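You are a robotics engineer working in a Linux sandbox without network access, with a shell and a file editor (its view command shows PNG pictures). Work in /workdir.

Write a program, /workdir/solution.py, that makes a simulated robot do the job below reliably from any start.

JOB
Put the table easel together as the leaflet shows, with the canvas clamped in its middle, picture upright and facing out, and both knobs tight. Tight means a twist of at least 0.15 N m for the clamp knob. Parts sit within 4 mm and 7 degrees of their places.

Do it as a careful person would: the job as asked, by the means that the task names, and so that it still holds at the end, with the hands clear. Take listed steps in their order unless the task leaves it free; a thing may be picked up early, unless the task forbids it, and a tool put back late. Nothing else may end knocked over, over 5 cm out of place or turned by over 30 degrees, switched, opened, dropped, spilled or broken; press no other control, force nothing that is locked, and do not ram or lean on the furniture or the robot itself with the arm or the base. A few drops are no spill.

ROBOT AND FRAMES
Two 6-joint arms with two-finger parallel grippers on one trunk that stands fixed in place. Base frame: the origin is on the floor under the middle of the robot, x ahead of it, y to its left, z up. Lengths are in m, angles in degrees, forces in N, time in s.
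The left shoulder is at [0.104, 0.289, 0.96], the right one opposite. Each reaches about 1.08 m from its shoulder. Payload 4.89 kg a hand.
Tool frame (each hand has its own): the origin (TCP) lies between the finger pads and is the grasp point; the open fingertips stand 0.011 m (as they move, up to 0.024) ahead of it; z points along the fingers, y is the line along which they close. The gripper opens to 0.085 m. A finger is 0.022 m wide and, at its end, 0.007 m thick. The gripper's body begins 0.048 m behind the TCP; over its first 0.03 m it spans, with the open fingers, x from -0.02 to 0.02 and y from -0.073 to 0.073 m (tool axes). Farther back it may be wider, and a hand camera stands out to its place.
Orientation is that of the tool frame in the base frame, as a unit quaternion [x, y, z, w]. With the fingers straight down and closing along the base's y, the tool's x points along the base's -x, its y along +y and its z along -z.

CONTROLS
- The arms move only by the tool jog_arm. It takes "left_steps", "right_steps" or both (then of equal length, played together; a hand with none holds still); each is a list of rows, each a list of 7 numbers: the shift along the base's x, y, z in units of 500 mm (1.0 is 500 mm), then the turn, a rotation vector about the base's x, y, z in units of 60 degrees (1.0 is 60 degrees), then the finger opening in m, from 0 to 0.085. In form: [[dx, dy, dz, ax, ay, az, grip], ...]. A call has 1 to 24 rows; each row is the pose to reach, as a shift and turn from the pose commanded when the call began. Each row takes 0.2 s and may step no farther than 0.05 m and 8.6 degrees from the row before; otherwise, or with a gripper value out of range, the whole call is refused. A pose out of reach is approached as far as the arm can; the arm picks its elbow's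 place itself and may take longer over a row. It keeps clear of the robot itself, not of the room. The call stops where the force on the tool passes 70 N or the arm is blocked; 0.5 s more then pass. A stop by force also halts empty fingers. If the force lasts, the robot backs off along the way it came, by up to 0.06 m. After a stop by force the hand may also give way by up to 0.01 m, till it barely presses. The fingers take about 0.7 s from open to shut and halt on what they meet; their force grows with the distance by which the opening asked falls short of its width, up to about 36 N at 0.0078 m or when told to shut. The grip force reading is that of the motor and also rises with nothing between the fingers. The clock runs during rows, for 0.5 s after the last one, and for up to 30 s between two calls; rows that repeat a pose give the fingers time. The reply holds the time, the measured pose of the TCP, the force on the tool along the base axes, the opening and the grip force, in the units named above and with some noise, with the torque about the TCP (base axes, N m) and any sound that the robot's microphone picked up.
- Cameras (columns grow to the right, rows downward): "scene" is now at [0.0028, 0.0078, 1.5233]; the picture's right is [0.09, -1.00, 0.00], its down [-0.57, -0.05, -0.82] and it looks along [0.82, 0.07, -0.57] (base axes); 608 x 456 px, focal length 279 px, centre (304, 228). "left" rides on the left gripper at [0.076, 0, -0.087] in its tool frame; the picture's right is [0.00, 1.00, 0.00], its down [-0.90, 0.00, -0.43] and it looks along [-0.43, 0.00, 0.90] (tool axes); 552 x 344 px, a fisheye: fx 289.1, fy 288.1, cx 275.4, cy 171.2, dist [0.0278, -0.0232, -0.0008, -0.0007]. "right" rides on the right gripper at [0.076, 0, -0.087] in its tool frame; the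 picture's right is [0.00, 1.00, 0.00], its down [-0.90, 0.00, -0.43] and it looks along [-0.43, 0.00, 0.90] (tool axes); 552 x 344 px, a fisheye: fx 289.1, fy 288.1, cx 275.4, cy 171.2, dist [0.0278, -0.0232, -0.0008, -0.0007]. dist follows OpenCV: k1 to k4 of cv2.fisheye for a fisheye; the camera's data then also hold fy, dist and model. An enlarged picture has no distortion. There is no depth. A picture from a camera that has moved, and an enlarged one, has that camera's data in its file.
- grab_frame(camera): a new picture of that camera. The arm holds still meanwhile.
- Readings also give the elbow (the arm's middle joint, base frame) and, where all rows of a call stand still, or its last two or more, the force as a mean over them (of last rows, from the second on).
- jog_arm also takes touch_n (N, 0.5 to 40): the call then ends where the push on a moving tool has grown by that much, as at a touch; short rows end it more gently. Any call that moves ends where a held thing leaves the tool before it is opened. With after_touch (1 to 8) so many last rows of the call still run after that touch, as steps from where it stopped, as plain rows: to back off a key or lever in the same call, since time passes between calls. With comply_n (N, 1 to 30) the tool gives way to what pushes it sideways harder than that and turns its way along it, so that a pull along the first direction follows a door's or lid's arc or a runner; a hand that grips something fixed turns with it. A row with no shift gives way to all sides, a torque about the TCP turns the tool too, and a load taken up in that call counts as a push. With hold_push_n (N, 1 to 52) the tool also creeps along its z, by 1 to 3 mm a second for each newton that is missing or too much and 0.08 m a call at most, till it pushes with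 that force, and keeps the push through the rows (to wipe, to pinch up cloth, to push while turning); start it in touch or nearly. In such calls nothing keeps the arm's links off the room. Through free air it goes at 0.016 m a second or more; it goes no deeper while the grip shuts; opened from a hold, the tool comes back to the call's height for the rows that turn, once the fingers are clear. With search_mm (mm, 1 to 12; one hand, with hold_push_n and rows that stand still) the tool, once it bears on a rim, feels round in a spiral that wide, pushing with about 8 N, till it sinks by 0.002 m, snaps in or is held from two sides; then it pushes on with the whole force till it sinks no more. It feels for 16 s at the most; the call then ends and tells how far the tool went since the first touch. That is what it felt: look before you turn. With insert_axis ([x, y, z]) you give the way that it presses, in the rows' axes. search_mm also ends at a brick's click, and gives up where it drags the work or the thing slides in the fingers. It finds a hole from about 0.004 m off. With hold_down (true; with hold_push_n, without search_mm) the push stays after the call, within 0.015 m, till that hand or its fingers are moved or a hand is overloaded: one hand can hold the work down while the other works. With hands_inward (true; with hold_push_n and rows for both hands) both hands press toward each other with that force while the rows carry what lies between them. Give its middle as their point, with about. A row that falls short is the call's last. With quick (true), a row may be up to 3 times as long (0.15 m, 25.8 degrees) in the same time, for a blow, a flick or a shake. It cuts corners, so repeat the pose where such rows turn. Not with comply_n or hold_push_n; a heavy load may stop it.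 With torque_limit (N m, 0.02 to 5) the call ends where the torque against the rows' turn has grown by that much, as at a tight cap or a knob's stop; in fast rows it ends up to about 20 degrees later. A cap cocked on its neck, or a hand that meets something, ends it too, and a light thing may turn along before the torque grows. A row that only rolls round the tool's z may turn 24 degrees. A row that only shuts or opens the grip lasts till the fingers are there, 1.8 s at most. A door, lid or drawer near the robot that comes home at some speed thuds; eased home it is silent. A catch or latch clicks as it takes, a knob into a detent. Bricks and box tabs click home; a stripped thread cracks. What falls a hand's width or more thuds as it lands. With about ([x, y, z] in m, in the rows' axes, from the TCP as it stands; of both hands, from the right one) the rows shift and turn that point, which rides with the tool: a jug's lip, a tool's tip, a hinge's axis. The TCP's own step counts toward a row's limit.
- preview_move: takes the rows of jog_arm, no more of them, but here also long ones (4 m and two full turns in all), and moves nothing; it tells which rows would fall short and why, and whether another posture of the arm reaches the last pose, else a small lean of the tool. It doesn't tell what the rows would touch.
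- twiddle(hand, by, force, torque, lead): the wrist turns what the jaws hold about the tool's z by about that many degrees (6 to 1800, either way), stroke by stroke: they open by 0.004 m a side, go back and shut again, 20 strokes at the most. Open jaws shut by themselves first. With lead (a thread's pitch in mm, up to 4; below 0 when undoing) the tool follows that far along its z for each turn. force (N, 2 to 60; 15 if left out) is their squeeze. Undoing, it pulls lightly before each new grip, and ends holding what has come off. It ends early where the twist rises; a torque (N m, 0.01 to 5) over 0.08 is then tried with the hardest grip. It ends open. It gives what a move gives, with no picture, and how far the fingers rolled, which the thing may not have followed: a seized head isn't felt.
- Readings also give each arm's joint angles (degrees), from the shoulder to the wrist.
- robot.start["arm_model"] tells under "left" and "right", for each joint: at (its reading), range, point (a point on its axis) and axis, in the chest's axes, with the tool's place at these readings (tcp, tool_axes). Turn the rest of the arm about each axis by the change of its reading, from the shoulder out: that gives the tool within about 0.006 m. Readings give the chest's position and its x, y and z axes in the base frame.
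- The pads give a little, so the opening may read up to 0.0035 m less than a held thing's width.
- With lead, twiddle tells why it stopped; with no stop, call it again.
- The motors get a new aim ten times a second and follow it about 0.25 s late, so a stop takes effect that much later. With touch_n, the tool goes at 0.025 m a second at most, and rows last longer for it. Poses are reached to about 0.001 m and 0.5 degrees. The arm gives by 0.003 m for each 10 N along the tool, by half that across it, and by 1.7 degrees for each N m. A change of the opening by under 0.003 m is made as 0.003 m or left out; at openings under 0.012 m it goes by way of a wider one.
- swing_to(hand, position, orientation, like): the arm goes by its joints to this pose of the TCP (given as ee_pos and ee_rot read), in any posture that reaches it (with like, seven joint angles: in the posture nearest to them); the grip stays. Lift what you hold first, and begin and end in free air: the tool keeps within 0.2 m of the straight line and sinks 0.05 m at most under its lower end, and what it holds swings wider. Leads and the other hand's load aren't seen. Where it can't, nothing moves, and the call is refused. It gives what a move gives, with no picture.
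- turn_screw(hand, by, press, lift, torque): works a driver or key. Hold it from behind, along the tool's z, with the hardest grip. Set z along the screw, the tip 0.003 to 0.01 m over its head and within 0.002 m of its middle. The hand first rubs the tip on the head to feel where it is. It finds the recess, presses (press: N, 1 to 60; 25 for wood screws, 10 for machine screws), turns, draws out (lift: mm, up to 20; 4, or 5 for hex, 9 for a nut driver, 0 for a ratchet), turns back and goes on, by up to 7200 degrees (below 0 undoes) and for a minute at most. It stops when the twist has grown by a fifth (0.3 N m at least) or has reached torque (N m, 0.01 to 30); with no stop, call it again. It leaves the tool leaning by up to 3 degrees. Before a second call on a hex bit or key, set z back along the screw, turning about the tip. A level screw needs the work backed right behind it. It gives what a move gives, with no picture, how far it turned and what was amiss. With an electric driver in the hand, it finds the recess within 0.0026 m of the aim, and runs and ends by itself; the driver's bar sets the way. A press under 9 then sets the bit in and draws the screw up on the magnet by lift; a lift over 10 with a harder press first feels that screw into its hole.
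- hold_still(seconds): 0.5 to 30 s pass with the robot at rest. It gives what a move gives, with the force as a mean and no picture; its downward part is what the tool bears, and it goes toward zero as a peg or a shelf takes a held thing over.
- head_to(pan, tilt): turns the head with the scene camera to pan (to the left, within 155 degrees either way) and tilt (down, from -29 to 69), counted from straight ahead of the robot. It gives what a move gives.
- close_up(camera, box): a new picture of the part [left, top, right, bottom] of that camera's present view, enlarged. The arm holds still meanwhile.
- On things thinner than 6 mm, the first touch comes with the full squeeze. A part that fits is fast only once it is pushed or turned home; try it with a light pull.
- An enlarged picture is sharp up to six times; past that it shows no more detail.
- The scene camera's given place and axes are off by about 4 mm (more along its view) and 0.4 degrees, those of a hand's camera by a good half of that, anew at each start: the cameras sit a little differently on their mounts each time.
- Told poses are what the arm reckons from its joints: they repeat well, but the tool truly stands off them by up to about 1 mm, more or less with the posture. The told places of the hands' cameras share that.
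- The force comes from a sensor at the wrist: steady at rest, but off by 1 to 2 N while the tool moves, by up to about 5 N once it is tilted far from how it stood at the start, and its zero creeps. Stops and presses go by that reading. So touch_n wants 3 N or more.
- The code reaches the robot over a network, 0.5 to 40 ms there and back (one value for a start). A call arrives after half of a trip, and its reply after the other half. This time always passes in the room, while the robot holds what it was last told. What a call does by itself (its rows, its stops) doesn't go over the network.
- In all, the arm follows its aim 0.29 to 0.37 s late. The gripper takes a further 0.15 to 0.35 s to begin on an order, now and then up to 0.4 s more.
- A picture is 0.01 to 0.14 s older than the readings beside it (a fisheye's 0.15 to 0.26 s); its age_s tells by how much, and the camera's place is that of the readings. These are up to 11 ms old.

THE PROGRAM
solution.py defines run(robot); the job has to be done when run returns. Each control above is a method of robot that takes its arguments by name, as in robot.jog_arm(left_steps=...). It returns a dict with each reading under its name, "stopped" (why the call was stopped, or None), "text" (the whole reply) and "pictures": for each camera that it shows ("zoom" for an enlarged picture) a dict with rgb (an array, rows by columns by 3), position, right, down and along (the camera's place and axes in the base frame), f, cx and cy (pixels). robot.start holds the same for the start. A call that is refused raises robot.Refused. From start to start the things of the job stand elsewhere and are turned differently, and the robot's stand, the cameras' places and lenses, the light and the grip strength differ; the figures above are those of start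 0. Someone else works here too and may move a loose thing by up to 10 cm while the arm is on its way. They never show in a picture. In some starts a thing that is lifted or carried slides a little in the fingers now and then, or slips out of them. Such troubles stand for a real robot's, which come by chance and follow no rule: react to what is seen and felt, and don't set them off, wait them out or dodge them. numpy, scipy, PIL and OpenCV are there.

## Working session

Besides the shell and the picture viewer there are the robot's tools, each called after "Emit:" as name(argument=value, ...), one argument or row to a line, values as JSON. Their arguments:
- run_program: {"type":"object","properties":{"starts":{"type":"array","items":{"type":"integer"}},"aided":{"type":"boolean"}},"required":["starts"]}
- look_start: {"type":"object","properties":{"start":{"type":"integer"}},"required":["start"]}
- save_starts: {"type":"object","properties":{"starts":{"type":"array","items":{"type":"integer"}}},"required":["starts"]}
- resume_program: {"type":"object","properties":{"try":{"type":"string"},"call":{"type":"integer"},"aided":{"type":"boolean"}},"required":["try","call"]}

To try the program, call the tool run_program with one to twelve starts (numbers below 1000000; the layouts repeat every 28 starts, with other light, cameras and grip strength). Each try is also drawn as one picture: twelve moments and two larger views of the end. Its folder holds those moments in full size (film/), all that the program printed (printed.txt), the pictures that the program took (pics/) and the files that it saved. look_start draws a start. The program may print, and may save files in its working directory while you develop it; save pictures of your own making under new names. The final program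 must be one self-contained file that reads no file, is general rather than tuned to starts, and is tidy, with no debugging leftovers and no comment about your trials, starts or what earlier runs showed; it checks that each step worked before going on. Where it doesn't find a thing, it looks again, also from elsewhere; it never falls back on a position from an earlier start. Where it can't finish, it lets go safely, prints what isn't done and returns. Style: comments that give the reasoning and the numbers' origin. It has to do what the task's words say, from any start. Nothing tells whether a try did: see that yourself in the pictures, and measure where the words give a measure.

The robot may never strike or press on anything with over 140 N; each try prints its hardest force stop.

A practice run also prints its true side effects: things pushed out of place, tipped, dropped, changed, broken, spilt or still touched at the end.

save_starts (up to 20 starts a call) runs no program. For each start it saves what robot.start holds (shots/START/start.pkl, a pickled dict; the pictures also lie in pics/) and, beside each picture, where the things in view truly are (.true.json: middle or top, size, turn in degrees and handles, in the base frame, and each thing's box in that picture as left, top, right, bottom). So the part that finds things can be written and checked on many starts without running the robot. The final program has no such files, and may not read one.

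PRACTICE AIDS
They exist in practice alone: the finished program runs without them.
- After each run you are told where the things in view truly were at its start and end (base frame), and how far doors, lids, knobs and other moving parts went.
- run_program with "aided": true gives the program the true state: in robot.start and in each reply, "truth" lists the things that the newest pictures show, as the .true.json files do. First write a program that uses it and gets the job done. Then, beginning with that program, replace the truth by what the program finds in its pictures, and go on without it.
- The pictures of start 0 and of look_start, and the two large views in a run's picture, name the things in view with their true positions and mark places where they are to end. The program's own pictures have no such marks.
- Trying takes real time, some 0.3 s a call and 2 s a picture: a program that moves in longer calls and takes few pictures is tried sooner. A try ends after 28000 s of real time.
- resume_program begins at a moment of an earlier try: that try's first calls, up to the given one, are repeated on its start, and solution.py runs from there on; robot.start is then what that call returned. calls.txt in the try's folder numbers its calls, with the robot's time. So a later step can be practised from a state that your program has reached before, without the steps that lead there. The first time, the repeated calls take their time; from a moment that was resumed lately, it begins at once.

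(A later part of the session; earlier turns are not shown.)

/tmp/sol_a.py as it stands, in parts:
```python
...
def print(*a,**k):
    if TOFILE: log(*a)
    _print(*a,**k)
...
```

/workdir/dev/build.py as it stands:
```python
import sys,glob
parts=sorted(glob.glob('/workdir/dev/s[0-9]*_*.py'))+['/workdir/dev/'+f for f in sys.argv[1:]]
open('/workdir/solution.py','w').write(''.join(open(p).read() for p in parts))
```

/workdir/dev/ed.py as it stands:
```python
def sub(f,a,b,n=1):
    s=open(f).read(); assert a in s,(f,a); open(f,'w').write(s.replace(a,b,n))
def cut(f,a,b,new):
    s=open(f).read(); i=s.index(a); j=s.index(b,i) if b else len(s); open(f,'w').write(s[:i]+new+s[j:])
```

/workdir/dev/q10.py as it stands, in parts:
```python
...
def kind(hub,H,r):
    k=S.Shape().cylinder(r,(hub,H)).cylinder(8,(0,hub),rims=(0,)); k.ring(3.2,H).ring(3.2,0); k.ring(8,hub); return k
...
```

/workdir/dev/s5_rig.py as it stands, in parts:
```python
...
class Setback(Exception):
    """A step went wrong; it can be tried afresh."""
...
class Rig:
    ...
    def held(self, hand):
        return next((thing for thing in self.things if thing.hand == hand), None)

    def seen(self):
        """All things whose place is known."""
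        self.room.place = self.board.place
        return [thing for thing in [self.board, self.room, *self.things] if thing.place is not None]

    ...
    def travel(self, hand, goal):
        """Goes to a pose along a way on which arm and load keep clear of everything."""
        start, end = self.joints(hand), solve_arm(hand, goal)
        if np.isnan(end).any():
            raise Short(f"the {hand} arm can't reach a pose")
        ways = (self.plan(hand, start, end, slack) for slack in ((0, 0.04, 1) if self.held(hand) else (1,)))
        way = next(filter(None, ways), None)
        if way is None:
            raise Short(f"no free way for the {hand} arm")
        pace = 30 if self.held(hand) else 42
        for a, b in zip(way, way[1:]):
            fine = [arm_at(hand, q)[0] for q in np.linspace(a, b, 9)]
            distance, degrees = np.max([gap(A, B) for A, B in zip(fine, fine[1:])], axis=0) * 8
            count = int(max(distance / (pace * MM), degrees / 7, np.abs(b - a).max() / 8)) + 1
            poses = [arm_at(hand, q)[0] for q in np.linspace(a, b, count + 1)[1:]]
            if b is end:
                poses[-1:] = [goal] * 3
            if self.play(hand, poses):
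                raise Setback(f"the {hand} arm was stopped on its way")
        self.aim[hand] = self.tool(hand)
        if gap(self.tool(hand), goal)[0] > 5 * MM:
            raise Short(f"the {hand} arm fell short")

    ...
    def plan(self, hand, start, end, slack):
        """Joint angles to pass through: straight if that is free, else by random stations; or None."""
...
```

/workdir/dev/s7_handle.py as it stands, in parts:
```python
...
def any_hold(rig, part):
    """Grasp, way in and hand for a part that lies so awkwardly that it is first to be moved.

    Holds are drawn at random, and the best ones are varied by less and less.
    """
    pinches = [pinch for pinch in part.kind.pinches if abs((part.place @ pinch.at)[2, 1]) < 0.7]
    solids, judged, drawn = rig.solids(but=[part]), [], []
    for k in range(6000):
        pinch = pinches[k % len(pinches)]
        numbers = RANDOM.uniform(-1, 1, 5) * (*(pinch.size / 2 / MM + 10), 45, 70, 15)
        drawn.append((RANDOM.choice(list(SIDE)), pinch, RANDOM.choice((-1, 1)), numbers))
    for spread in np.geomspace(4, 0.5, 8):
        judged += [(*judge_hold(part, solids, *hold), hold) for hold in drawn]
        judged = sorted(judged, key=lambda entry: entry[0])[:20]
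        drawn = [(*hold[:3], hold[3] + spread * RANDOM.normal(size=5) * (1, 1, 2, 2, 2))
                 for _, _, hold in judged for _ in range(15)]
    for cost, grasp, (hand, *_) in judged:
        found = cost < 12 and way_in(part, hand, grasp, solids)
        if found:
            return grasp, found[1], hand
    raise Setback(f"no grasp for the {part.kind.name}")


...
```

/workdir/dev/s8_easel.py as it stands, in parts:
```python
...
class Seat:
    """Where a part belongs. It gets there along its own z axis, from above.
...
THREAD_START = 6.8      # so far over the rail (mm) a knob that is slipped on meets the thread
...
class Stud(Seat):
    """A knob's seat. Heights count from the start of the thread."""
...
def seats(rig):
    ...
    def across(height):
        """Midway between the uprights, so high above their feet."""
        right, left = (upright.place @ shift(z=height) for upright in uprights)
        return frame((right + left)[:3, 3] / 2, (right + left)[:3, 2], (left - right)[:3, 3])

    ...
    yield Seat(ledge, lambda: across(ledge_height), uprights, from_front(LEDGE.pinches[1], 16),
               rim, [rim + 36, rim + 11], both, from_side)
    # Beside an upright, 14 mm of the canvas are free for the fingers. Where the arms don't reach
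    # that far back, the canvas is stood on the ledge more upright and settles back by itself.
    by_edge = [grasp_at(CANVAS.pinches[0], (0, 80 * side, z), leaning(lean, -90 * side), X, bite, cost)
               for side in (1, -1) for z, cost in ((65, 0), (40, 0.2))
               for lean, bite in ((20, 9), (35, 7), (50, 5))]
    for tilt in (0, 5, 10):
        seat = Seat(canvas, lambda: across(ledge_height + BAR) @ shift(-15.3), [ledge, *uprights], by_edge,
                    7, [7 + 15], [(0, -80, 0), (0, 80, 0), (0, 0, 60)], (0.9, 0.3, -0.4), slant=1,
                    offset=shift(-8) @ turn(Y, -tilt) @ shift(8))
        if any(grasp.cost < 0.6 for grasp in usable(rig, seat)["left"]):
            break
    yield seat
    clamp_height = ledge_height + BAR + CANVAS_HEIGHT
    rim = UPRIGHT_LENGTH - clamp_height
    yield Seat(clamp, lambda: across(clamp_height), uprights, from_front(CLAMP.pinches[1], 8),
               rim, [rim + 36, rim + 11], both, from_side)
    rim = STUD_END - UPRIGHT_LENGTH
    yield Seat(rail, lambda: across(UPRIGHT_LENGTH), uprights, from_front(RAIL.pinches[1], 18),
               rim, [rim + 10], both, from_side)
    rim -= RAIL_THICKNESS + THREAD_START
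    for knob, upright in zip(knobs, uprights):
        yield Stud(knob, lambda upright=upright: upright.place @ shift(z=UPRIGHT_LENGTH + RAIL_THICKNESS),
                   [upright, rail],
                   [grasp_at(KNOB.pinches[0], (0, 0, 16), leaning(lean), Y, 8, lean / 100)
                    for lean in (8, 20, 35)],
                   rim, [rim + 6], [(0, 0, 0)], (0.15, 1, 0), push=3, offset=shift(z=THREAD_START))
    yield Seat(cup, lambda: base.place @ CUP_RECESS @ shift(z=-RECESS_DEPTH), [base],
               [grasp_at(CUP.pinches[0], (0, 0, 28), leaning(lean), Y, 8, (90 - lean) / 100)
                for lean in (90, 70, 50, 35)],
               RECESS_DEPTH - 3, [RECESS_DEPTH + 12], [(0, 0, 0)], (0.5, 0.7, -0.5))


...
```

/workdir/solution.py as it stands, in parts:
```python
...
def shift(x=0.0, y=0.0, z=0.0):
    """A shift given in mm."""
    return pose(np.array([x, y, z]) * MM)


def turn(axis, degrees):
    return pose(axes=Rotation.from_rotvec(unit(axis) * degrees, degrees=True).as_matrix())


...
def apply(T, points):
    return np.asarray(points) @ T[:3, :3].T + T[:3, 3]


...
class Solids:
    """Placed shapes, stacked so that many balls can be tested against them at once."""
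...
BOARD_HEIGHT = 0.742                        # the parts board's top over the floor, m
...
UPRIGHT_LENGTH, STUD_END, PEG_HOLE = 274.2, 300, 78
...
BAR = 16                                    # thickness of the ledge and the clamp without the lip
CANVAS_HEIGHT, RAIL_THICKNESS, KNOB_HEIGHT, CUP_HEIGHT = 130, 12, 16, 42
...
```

```bash
cd /workdir/dev; cat s6_survey.py s6x_find.py; python3 build.py; awk 'length>105{print FILENAME": "FNR": "length}' s*.py; python3 -m pyflakes ../solution.py 2>&1 | head; python3 -m pycodestyle --max-line-length=110 ../solution.py 2>&1 | head
```

```text
# ---------------------------------------------------------------------------
# Finding the board and calibrating the cameras on it
# ---------------------------------------------------------------------------

def plan_view(view, centre, half_size, height, cell):
    """The picture laid on a level plane: colours on a grid of cells, rows along x."""
    xs, ys = (np.arange(-half, half, cell) + middle for half, middle in zip(half_size, centre))
    grid = np.stack([*np.meshgrid(xs, ys, indexing="ij"), np.full((len(xs), len(ys)), height)], -1)
    pixels, _ = view.project(grid)
    inside = ((pixels > 0) & (pixels < view.size - 1)).all(-1)
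    return grid, view.sample(view.rgb, pixels), inside


def guess_board(view):
    """The board's pose, roughly, from the pattern of beech-coloured parts on it."""
    cell = 4 * MM
    grid, colours, inside = plan_view(view, (0.85, 0.2), (0.5, 0.8), BOARD_HEIGHT + 0.018, cell)
    warmth = np.where(inside, np.log((colours[..., 0] + 8) / (colours[..., 2] + 8)), 0)
    spots = np.mgrid[-0.2:0.2:cell, -0.45:0.45:cell].transpose(1, 2, 0)
    wood = Solids([(BOARD.shape, shift())] + [(kind.shape, at) for kind, at in PRESENTED
                                              if kind is not CANVAS])
    flat = np.column_stack([spots.reshape(-1, 2), np.tile((0.01, 0), (spots[..., 0].size, 1))])
    pattern = (wood.distances(flat) < 0).reshape(spots.shape[:2]).astype(np.float32)
    matches = []
    for yaw in np.arange(-30, 30.1, 2):
        spin = cv2.getRotationMatrix2D((pattern.shape[1] / 2, pattern.shape[0] / 2), yaw, 1)
        scores = cv2.matchTemplate(warmth.astype(np.float32),
                                   cv2.warpAffine(pattern, spin, pattern.shape[::-1]),
                                   cv2.TM_CCOEFF_NORMED)
        row, column = np.unravel_index(scores.argmax(), scores.shape)
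        matches.append((scores.max(), yaw, *(grid[row, column, :2] - spots[0, 0])))
    _, yaw, x, y = max(matches)
    return pose((x, y, BOARD_HEIGHT)) @ turn(Z, yaw)


def find_board(rig):
    """Sets the board and the parts in its holders, as the head camera sees them."""
    parts = [Thing(kind) for kind, _ in PRESENTED]
    fixed = [rig.board, *parts]
    table = np.array(list(itertools.product((0.6, 1.1), (-0.3, 0.65), (BOARD_HEIGHT,))))
    for pan, tilt in ((10, 42), (-10, 35), (30, 50)):
        rig.reading = rig.robot.head_to(pan=pan, tilt=tilt)
        rig.reading = rig.robot.hold_still(seconds=0.5)
        rig.head = camera_pose(rig.robot.grab_frame(camera="scene")["pictures"]["scene"])
        view = rig.snap("scene", table)
        rig.board.place = guess_board(view)
        for part, (_, at) in zip(parts, PRESENTED):
            part.place = rig.board.place @ at
        fit([view], fixed, fixed, [Doubt(fixed, (8, 8, 4), (0.3, 0.3, 1.5), rig.board.place)])
        if support([view], parts[:1], fixed)[0] > 0.4:
            rig.things, rig.easel = parts, parts[:1]
            return
    raise Setback("the parts board wasn't found")


def calibrate(rig):
    """Finds how each camera really sits, and with that the true places of board and parts.

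    A camera's offset turns with the hand while the board stays, so views from
    several sides and rolls tell the two apart. Returns the views of the board's free half.
    """
    board = rig.board
    # Spot (mm on the board), direction of view, the picture's right, and reach of the picture.
    shots = {"left": [((-30, 290, 10), (0.5, 0, -1), Y, 95), ((-20, 130, 20), (0.4, -0.8, -1), X, 95),
                      ((0, 0, 30), (1, -0.3, -0.7), -Z, 95), ((0, 30, 30), (0.5, -0.3, -1), Y, 95)],
             "right": [((0, -20, 30), (0.7, 1, -1), -X, 95), ((-10, -20, 30), (1, 0.4, -0.7), Y, 95),
                       ((-40, -280, 0), (0.1, 0, -1), -Y, 160), ((50, -260, 30), (1, 0, -0.8), Z, 120),
                       ((190, -270, 0), (0.1, 0.6, -1), None, 140)]}
    views = []
    for hand, wanted in shots.items():
        views += [rig.look_over(hand, apply(board.place, np.array(spot) * MM), reach, direction, roll)
                  for spot, direction, roll, reach in wanted]
        rig.park(hand)
    views += [rig.snap("scene", cube(apply(board.place, (0.03, y, 0)), (220, 170, 20)))
              for y in (0.28, 0, -0.28)]
    settle_cameras(rig, views)
    return views[6:9] + views[-1:]


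def settle_cameras(rig, views):
    """Fits each view alone, then shares its offset out between the board and its camera."""
    fixed = rig.seen()
    alone = {}
    for view in views:
        start = view.place
        for mm in (6, 12):
            view.place, doubt = start, Doubt([view], mm, 0.4)
            fit([view], fixed, fixed, [doubt])
            if support([view], fixed, fixed)[0] > 0.6:
                doubt.narrow(0.5, 0.04)
                alone[view] = doubt
                break
    by_camera = {camera: [view for view in alone if view.camera == camera] for camera in rig.lenses}
    if min(map(len, by_camera.values())) < 2:
        raise Setback("the pictures don't agree with the board")
    mounts = {camera: Doubt(own, *((5, 0.5) if camera == "scene" else (3, 0.3)))
              for camera, own in by_camera.items()}
    doubts = [Doubt(fixed, (8, 8, 6), (0.3, 0.3, 0.7), rig.board.place), *mounts.values(),
              *alone.values()]
    for _ in range(2):
        refine(list(alone), fixed, fixed, doubts)
    for camera, doubt in mounts.items():
        rig.correction[camera] = rig.correction[camera] @ doubt.motion()


# ---------------------------------------------------------------------------
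# Finding a part that may lie anywhere on the table, on any side. Knobs and cup
# mirror their surroundings, so this too goes by edges and not by colour.
# ---------------------------------------------------------------------------

SIDES = Rotation.random(150, random_state=0).apply(Z)       # directions to see a part from
CELL = 3 * MM


@functools.lru_cache(maxsize=None)
def outlines(kind):
    """For each of the SIDES, 40 visible edge points, spread over the part, and their tangents."""
    size, result = kind.size, []
    for eye in kind.middle + 0.5 * SIDES:
        points, tangents = kind.shape.edges(eye)
        shown = kind.shape.entry(eye, points) == 1
        points, tangents = points[shown], tangents[shown]
        features = np.hstack([points / np.sqrt(size * size.max()), 0.2 * np.abs(tangents)])
        apart, chosen = np.full(len(points), np.inf), [0]
        while len(chosen) < 40:
            apart = np.minimum(apart, ((features - features[chosen[-1]]) ** 2).sum(1))
            chosen.append(apart.argmax())
        result.append((points[chosen], tangents[chosen]))
    return np.array(result, np.float32)


class Clues:
    """The edges in a view that no known thing accounts for."""

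    def __init__(self, view, world):
        self.view, eye = view, view.place[:3, 3]
        dx, dy = (cv2.Sobel(view.tones, cv2.CV_32F, *order, scale=0.25) for order in ((1, 0), (0, 1)))
        xx, yy, xy = (dx * dx).sum(2), (dy * dy).sum(2), (dx * dy).sum(2)
        across, change = 0.5 * np.arctan2(2 * xy, xx - yy), np.sqrt(xx + yy)
        # Less its own surroundings, the change no longer shows the soft edges of shadows.
        sharp = np.clip(100 * (change - cv2.blur(change, (7, 7))) / (view.grain + 0.04), 0, 3e4)
        edges = cv2.Canny(np.int16(sharp * np.cos(across)), np.int16(sharp * np.sin(across)),
                          60, 150, L2gradient=True)
        for thing in world:
            points = thing.edges(eye)[0]
            for pixel in view.project(points[view.shows(points, world)])[0]:
                cv2.circle(edges, np.int32(pixel + 0.5), 2, 0, -1)
        self.edges = edges
        # For eight directions of edge: how many pixels it is to the nearest one.
        self.distance = np.array([
            cv2.distanceTransform(np.uint8((edges == 0) | (np.abs(np.cos(across - along)) > 0.42)),
                                  cv2.DIST_L2, 3) for along in np.arange(8) * np.pi / 8])
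        # How deep the view is clear, for every fourth pixel.
        pixels = np.mgrid[:view.size[1]:4, :view.size[0]:4][::-1].transpose(1, 2, 0) + 2
        rays = np.dstack([(pixels - view.centre) / view.focal, np.ones(pixels.shape[:2])])
        rays = rays.reshape(-1, 3) @ view.place[:3, :3].T
        depth = 2 * np.min([thing.entry(eye, eye + 2 * rays) for thing in world], axis=0)
        depth[balls_hide(view.robot_balls, eye, eye + rays * depth[:, None])] = 0
        self.depth = depth.reshape(pixels.shape[:2])

    def pixels(self, local):
        """Columns and rows of points in the camera's frame, and whether they are in sight."""
        depth = np.maximum(local[..., 2], 0.01)
        columns, rows = (np.int32(local[..., k] / depth * self.view.focal + self.view.centre[k] + 0.5)
                         for k in (0, 1))
        inside = (columns > 0) & (rows > 0) & (columns < self.view.size[0]) & (rows < self.view.size[1])
        columns, rows = columns * inside, rows * inside
        return columns, rows, inside & (depth < self.depth[rows // 4, columns // 4] + 0.008)

    def busyness(self, spots, radius):
        """How many edges there are round these spots, from 0 to 1; NaN where they are hidden."""
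        local = apply(inv(self.view.place), spots)
        columns, rows, shown = self.pixels(local)
        if not shown.any():
            return np.full(len(spots), np.nan)
        width = 1 + int(2 * radius * self.view.focal / np.median(local[shown, 2]))
        density = cv2.blur(np.float32(self.edges > 0), (width, width)) * width / 3
        return np.where(shown, np.minimum(density[rows, columns], 1), np.nan)

    def match(self, kind, places, blur):
        """For each place: how many of the outline's points meet an edge, and how many show."""
        into = np.float32(inv(self.view.place) @ places)
        toward = -((into[:, :3, 3] + into[:, :3, :3] @ kind.middle)[:, None] @ into[:, :3, :3])[:, 0]
        turned = outlines(kind)[(toward @ SIDES.T).argmax(1)] @ into[:, None, :3, :3].swapaxes(2, 3)
        local, run = turned[:, 0] + into[:, None, :3, 3], turned[:, 1]
        columns, rows, shown = self.pixels(local)
        run = run[..., :2] * local[..., 2:] - local[..., :2] * run[..., 2:]
        direction = np.int32(np.arctan2(run[..., 1], run[..., 0]) * 8 / np.pi + 8.5) % 8
        miss = self.distance[direction, rows, columns] * local[..., 2] / self.view.focal
        return (shown / (1 + (miss / blur) ** 2)).sum(1), shown.sum(1)


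class Ground:
    """The heights of the table and of what is known to lie on it, in the board's frame."""

    def __init__(self, board, world):
        xs, ys = (np.arange(low * MM, high * MM, CELL) for low, high in AREA)
        self.board, self.corner = board, np.array([xs[0], ys[0]])
        self.spots = np.array(list(itertools.product(xs, ys, (0,))))
        tops, bottoms = (apply(board, self.spots + z * Z) for z in (0.07, -0.03))
        share = np.ones(len(tops))
        for thing in world:
            low, high = thing.corners().min(0) - CELL, thing.corners().max(0) + CELL
            over = ((tops > low) & (tops < high))[:, :2].all(1)
            share[over] = np.minimum(share[over], thing.entry(tops[over], bottoms[over]))
        heights = np.float32(0.07 - 0.1 * np.maximum(share, 0)).reshape(len(xs), len(ys))
        self.heights = cv2.erode(heights, np.ones((2, 2), np.uint8))
        self.spots[:, 2] = self.heights.ravel()

    def lay(self, kind, spots, spins):
        """The places of parts that are so turned and let down with their middles over the spots."""
        axes = spins.as_matrix()
        points = kind.shape.points[::1 + len(kind.shape.points) // 80] - kind.middle
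        points = np.float32(points) @ np.float32(axes).swapaxes(1, 2)
        cells = np.int32((points[..., :2] + (spots - self.corner)[:, None]) / CELL + 1)
        cells = np.clip(cells, 0, np.array(self.heights.shape) - 1)
        heights = (self.heights[cells[..., 0], cells[..., 1]] - points[..., 2]).max(1)
        places = np.tile(np.eye(4), (len(spots), 1, 1))
        places[:, :3, :3] = axes
        places[:, :3, 3] = np.column_stack([spots, heights]) - axes @ kind.middle
        return self.board @ places


def lying_spins(kind, count):
    """Ways for a part to lie: on a broad side sooner than on a narrow one, and mostly level."""
    sides = Rotation.from_euler("xy", [(0, 90), (90, 0), (0, 0), (0, -90), (-90, 0), (180, 0)], True)
    odds = np.tile(kind.size ** -2.0, 2)
    tilts = RANDOM.normal(size=(count, 3)) * RANDOM.choice((0, 0.1, 0.35), (count, 1))
    return (Rotation.from_rotvec(RANDOM.uniform(0, 2 * np.pi, (count, 1)) * Z)
            * Rotation.from_rotvec(tilts) * sides[RANDOM.choice(6, count, p=odds / odds.sum())])


def likely_places(kind, clues, ground):
    """Scatters the part where there are edges to account for, and improves the best throws."""
    size = kind.size
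    spots = apply(ground.board, ground.spots + size.min() / 2 * Z)
    busy = np.array([clue.busyness(spots, 0.65 * np.median(size)) for clue in clues])
    odds = (np.nansum(busy, axis=0) / (np.isfinite(busy).sum(0) + 0.3)) ** 4 + 1e-9
    count = 8000 if kind.round else 32000
    spots = ground.spots[RANDOM.choice(len(spots), count, p=odds / odds.sum()), :2]
    spins = lying_spins(kind, count)

    def scores(spots, spins, blur):
        result = []
        for first in range(0, len(spots), 4000):
            places = ground.lay(kind, spots[first:first + 4000], spins[first:first + 4000])
            met, shown = np.sum([clue.match(kind, places, blur) for clue in clues], axis=0)
            # Nothing lies higher than on a holder, whatever the canvas's picture may look like.
            aloft = places[:, 2, :3] @ kind.middle + places[:, 2, 3] - size.max() / 2 > BOARD_HEIGHT + 0.03
            result.append((met - 0.2 * shown) / np.sqrt(shown + 40) - 9 * aloft)
        return np.concatenate(result)

    best = np.argsort(-scores(spots, spins, 4 * MM))
    for blur, kept in zip(np.geomspace(4 * MM, 0.8 * MM, 12), np.geomspace(300, 30, 12).astype(int)):
        tries = 3000 // kept
        parents = np.repeat(best[:kept], tries)
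        steps = RANDOM.normal(size=(len(parents), 5)) * RANDOM.uniform(0, 2 * blur, (len(parents), 1))
        steps[::tries] = 0
        spots = spots[parents] + steps[:, :2]
        spins = spins[parents] * Rotation.from_rotvec(
            steps[:, 2:] * 2 / np.sqrt(size @ size - size ** 2))
        family = scores(spots, spins, blur).reshape(kept, tries)
        best = (family.argmax(1) + np.arange(kept) * tries)[np.argsort(-family.max(1))]
    return ground.lay(kind, spots[best], spins[best])


def flips(kind):
    """No turn, and the half turns that leave a part's outline much the same but change the part."""
    axes = (X,) if len(kind.twins) > 1 else (X, Y, Z)
    return [np.eye(4), *(pose(kind.middle) @ turn(axis, 180) @ pose(-kind.middle) for axis in axes)]


def best_fit(views, part, world, places, mm):
    """Fits the part from each of these places and keeps the best. Returns its support."""
    reach, results = np.linalg.norm(part.kind.size) / 2, []
    for place in places:
        part.place = place
        fit(views, [part], world, [Doubt([part], mm, min(8, np.degrees(mm * MM / reach)))])
        share, count = support(views, [part], world)
        # A third of any edge points meet something by chance; only the rest are evidence.
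        results.append(((share - 0.35) * count, share * count / (count + 10), part.place))
    _, share, part.place = max(results, key=lambda result: result[0])
    return share


def spot_in(rig, kind, views):
    """Where the views show a part of this kind that isn't known yet, or None."""
    part, world = Thing(kind), rig.seen()
    clues = [Clues(view, world) for view in views]
    places = []
    for place in likely_places(kind, clues, Ground(rig.board.place, world)):
        if all(np.abs(apply(place, kind.middle) - apply(other, kind.middle)).max() > 6 * MM
               or angle(place[:3, 2], other[:3, 2]) > 20 for other in places):
            places.append(place)
    share = best_fit(views, part, [*world, part], places[:3], 2)
    met, shown = np.sum([clue.match(kind, part.place[None], MM) for clue in clues], axis=0)[:, 0]
    return part.place if share > 0.4 and met > 0.3 * shown + 3 else None


def look_round(rig, spot, reach, bearing=0):
    """Pictures of a spot from two sides, by the hand that is nearer to it."""
    hand = "left" if apply(inv(rig.board.place), spot)[1] > -0.1 else "right"
    rig.park(OTHER[hand])
    views = []
    for side in (1, -1):
        with contextlib.suppress(Short):
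            direction = apply(turn(Z, bearing), (0.3, 0.55 * side, -1))
            views.append(rig.look_over(hand, spot, reach, direction))
    return views


def rests(rig, part):
    """Whether the part bears on the table or on the kit and is sunk in nothing, as far as a fit tells."""
    points = apply(part.place, part.kind.shape.points)
    kit = Solids([(thing.kind.shape, thing.place) for thing in rig.seen() if thing not in (part, rig.room)])
    return abs(min(kit.clearance(np.column_stack([points, np.zeros(len(points))])),
                   (points - rig.board.place[:3, 3])[:, 2].min() - TABLE * MM)) < 5 * MM


def confirm(rig, part, guess, expected):
    """Sets the part's place if close views bear the guess out, and tells whether they do.

    A part that wasn't expected there may also lie on another side, and must rest on something.
    """
    kind, results = part.kind, []
    views = look_round(rig, apply(guess, kind.middle), kind.size.max() / 2 / MM + 20)
    part.place = guess
    # Some of a part's edges are faint, so a right fit has a support of only 0.7 to 0.9.
    for mm in (2, 5, 8):
        share = best_fit(views, part, rig.seen(), [guess], mm)
        if not expected or gap(part.place, guess)[1] > 20:
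            share = best_fit(views, part, rig.seen(), [part.place @ flip for flip in flips(kind)], 2)
        if share > 0.6 and (expected or rests(rig, part)):
            results.append((share, part.place))
            if share > 0.75:
                break
    if not results:
        part.place = None
        return False
    part.place = part.rested = max(results, key=lambda result: result[0])[1]
    return True


def tour(rig, start):
    """Pictures of one patch of the table after another, the nearest to start first."""
    stops = apply(rig.board.place, list(itertools.product((-0.06, 0.16), (-0.36, -0.12, 0.1, 0.32), (0,))))
    start = np.r_[start[:2], stops[0, 2]]
    for bearing in (0, 70):
        for stop in [start, *sorted(stops, key=lambda stop: np.linalg.norm(stop - start))]:
            yield look_round(rig, stop, 150, bearing) + [rig.snap("scene", cube(stop, (150, 150, 25)))]


def locate(rig, part, guess=None, views=()):
    """Finds a part: at the guess or in the given views, else on a tour of the table."""
    part.place, rig.searching = None, True
    try:
        if guess is not None and confirm(rig, part, guess, True):
            return
        # Without a guess the tour begins behind the canvas, where the least has been seen.
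        start = apply(rig.board.place, (0.16, -0.26, 0)) if guess is None else apply(guess, part.kind.middle)
        for views in itertools.chain([views] if views else [], tour(rig, start)):
            guess = spot_in(rig, part.kind, views)
            if guess is not None and confirm(rig, part, guess, False):
                return
        raise Setback(f"the {part.kind.name} wasn't found")
    finally:
        rig.searching = False

s5_rig.py: 141: 108
s6x_find.py: 144: 107
s6x_find.py: 208: 106
s6x_find.py: 210: 108
s6x_find.py: 241: 107
s6x_find.py: 255: 109
s8_easel.py: 519: 107
s8_easel.py: 534: 106
python3.13: No module named pyflakes
python3.13: No module named pycodestyle
```

```bash
cd /workdir/dev; cat > /tmp/e.py <<'E'
from ed import *
sub('s5_rig.py','''        ways = (self.plan(hand, start, end, slack) for slack in ((0, 0.04, 1) if self.held(hand) else (1,)))
        way = next(filter(None, ways), None)
''','''        slacks = (0, 0.04, 1) if self.held(hand) else (1,)
        way = next(filter(None, (self.plan(hand, start, end, slack) for slack in slacks)), None)
''')
f='s6x_find.py'
sub(f,'''            aloft = places[:, 2, :3] @ kind.middle + places[:, 2, 3] - size.max() / 2 > BOARD_HEIGHT + 0.03
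''','''            heights = places[:, 2, :3] @ kind.middle + places[:, 2, 3] - BOARD_HEIGHT
            aloft = heights - size.max() / 2 > 0.03
''')
sub(f,'''    """Whether the part bears on the table or on the kit and is sunk in nothing, as far as a fit tells."""''',
'''    """Whether the part bears on table or kit and is sunk in nothing, as far as a fit tells."""''')
sub(f,'''    kit = Solids([(thing.kind.shape, thing.place) for thing in rig.seen() if thing not in (part, rig.room)])
''','''    kit = Solids([(thing.kind.shape, thing.place) for thing in rig.seen()
                  if thing not in (part, rig.room)])
''')
sub(f,'''    stops = apply(rig.board.place, list(itertools.product((-0.06, 0.16), (-0.36, -0.12, 0.1, 0.32), (0,))))
''','''    patches = itertools.product((-0.06, 0.16), (-0.36, -0.12, 0.1, 0.32), (0,))
    stops = apply(rig.board.place, list(patches))
''')
sub(f,'''        start = apply(rig.board.place, (0.16, -0.26, 0)) if guess is None else apply(guess, part.kind.middle)
''','''        start = (apply(rig.board.place, (0.16, -0.26, 0)) if guess is None
                 else apply(guess, part.kind.middle))
''')
f='s8_easel.py'
sub(f,'''        seat = Seat(canvas, lambda: across(ledge_height + BAR) @ shift(-15.3), [ledge, *uprights], by_edge,
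                    7, [7 + 15], [(0, -80, 0), (0, 80, 0), (0, 0, 60)], (0.9, 0.3, -0.4), slant=1,
                    offset=shift(-8) @ turn(Y, -tilt) @ shift(8))
''','''        seat = Seat(canvas, lambda: across(ledge_height + BAR) @ shift(-15.3), [ledge, *uprights],
                    by_edge, 7, [7 + 15], [(0, -80, 0), (0, 80, 0), (0, 0, 60)], (0.9, 0.3, -0.4),
                    slant=1, offset=shift(-8) @ turn(Y, -tilt) @ shift(8))
''')
sub(f,'''        yield Stud(knob, lambda upright=upright: upright.place @ shift(z=UPRIGHT_LENGTH + RAIL_THICKNESS),
                   [upright, rail],
''','''        yield Stud(knob, lambda upright=upright: upright.place @ on_rail, [upright, rail],
''')
sub(f,'''    rim -= RAIL_THICKNESS + THREAD_START
''','''    rim -= RAIL_THICKNESS + THREAD_START
    on_rail = shift(z=UPRIGHT_LENGTH + RAIL_THICKNESS)
''')
sub('s7_handle.py','''    solids, judged, drawn = rig.solids(but=[part]), [], []
''','''    if not pinches:
        raise Setback(f"the {part.kind.name} lies flat, and no finger can get under it")
    solids, judged, drawn = rig.solids(but=[part]), [], []
''')
E
PYTHONPATH=. python3 /tmp/e.py
cat > build.py <<'E'
import sys,glob
parts=sorted(glob.glob('/workdir/dev/s[0-9]*_*.py'))+['/workdir/dev/'+f for f in sys.argv[1:]]
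open('/workdir/solution.py','w').write('\n\n\n'.join(open(p).read().strip('\n') for p in parts)+'\n')
E
python3 build.py; cd ..; python3 -c "import ast;ast.parse(open('solution.py').read())"; awk 'length>105' solution.py; wc solution.py
cat > /tmp/unused.py <<'E'
import ast,re,collections
s=open('/workdir/solution.py').read(); t=ast.parse(s)
names=collections.Counter(re.findall(r'[A-Za-z_]\w*',s))
for n in ast.walk(t):
    if isinstance(n,(ast.FunctionDef,ast.ClassDef)) and names[n.name]<2: print('unused',n.name)
    if isinstance(n,ast.Name) and isinstance(n.ctx,ast.Store) and names[n.id]<2: print('unused var',n.id)
for f in ast.walk(t):
    if isinstance(f,ast.FunctionDef):
        st={n.id for n in ast.walk(f) if isinstance(n,ast.Name) and isinstance(n.ctx,ast.Store)}|{a.arg for a in f.args.args}
        ld={n.id for n in ast.walk(f) if isinstance(n,ast.Name) and isinstance(n.ctx,ast.Load)}
        if st-ld-{'_','self'}: print(f.name,st-ld-{'_','self'})
E
python3 /tmp/unused.py; grep -niE "trial|earlier|start [0-9]|run [0-9]|debug|TODO" solution.py; df -h /workdir | tail -1
```

```text
  2478  15347 121340 solution.py
/dev/vda        252G  7.2G   74G   9% /
```

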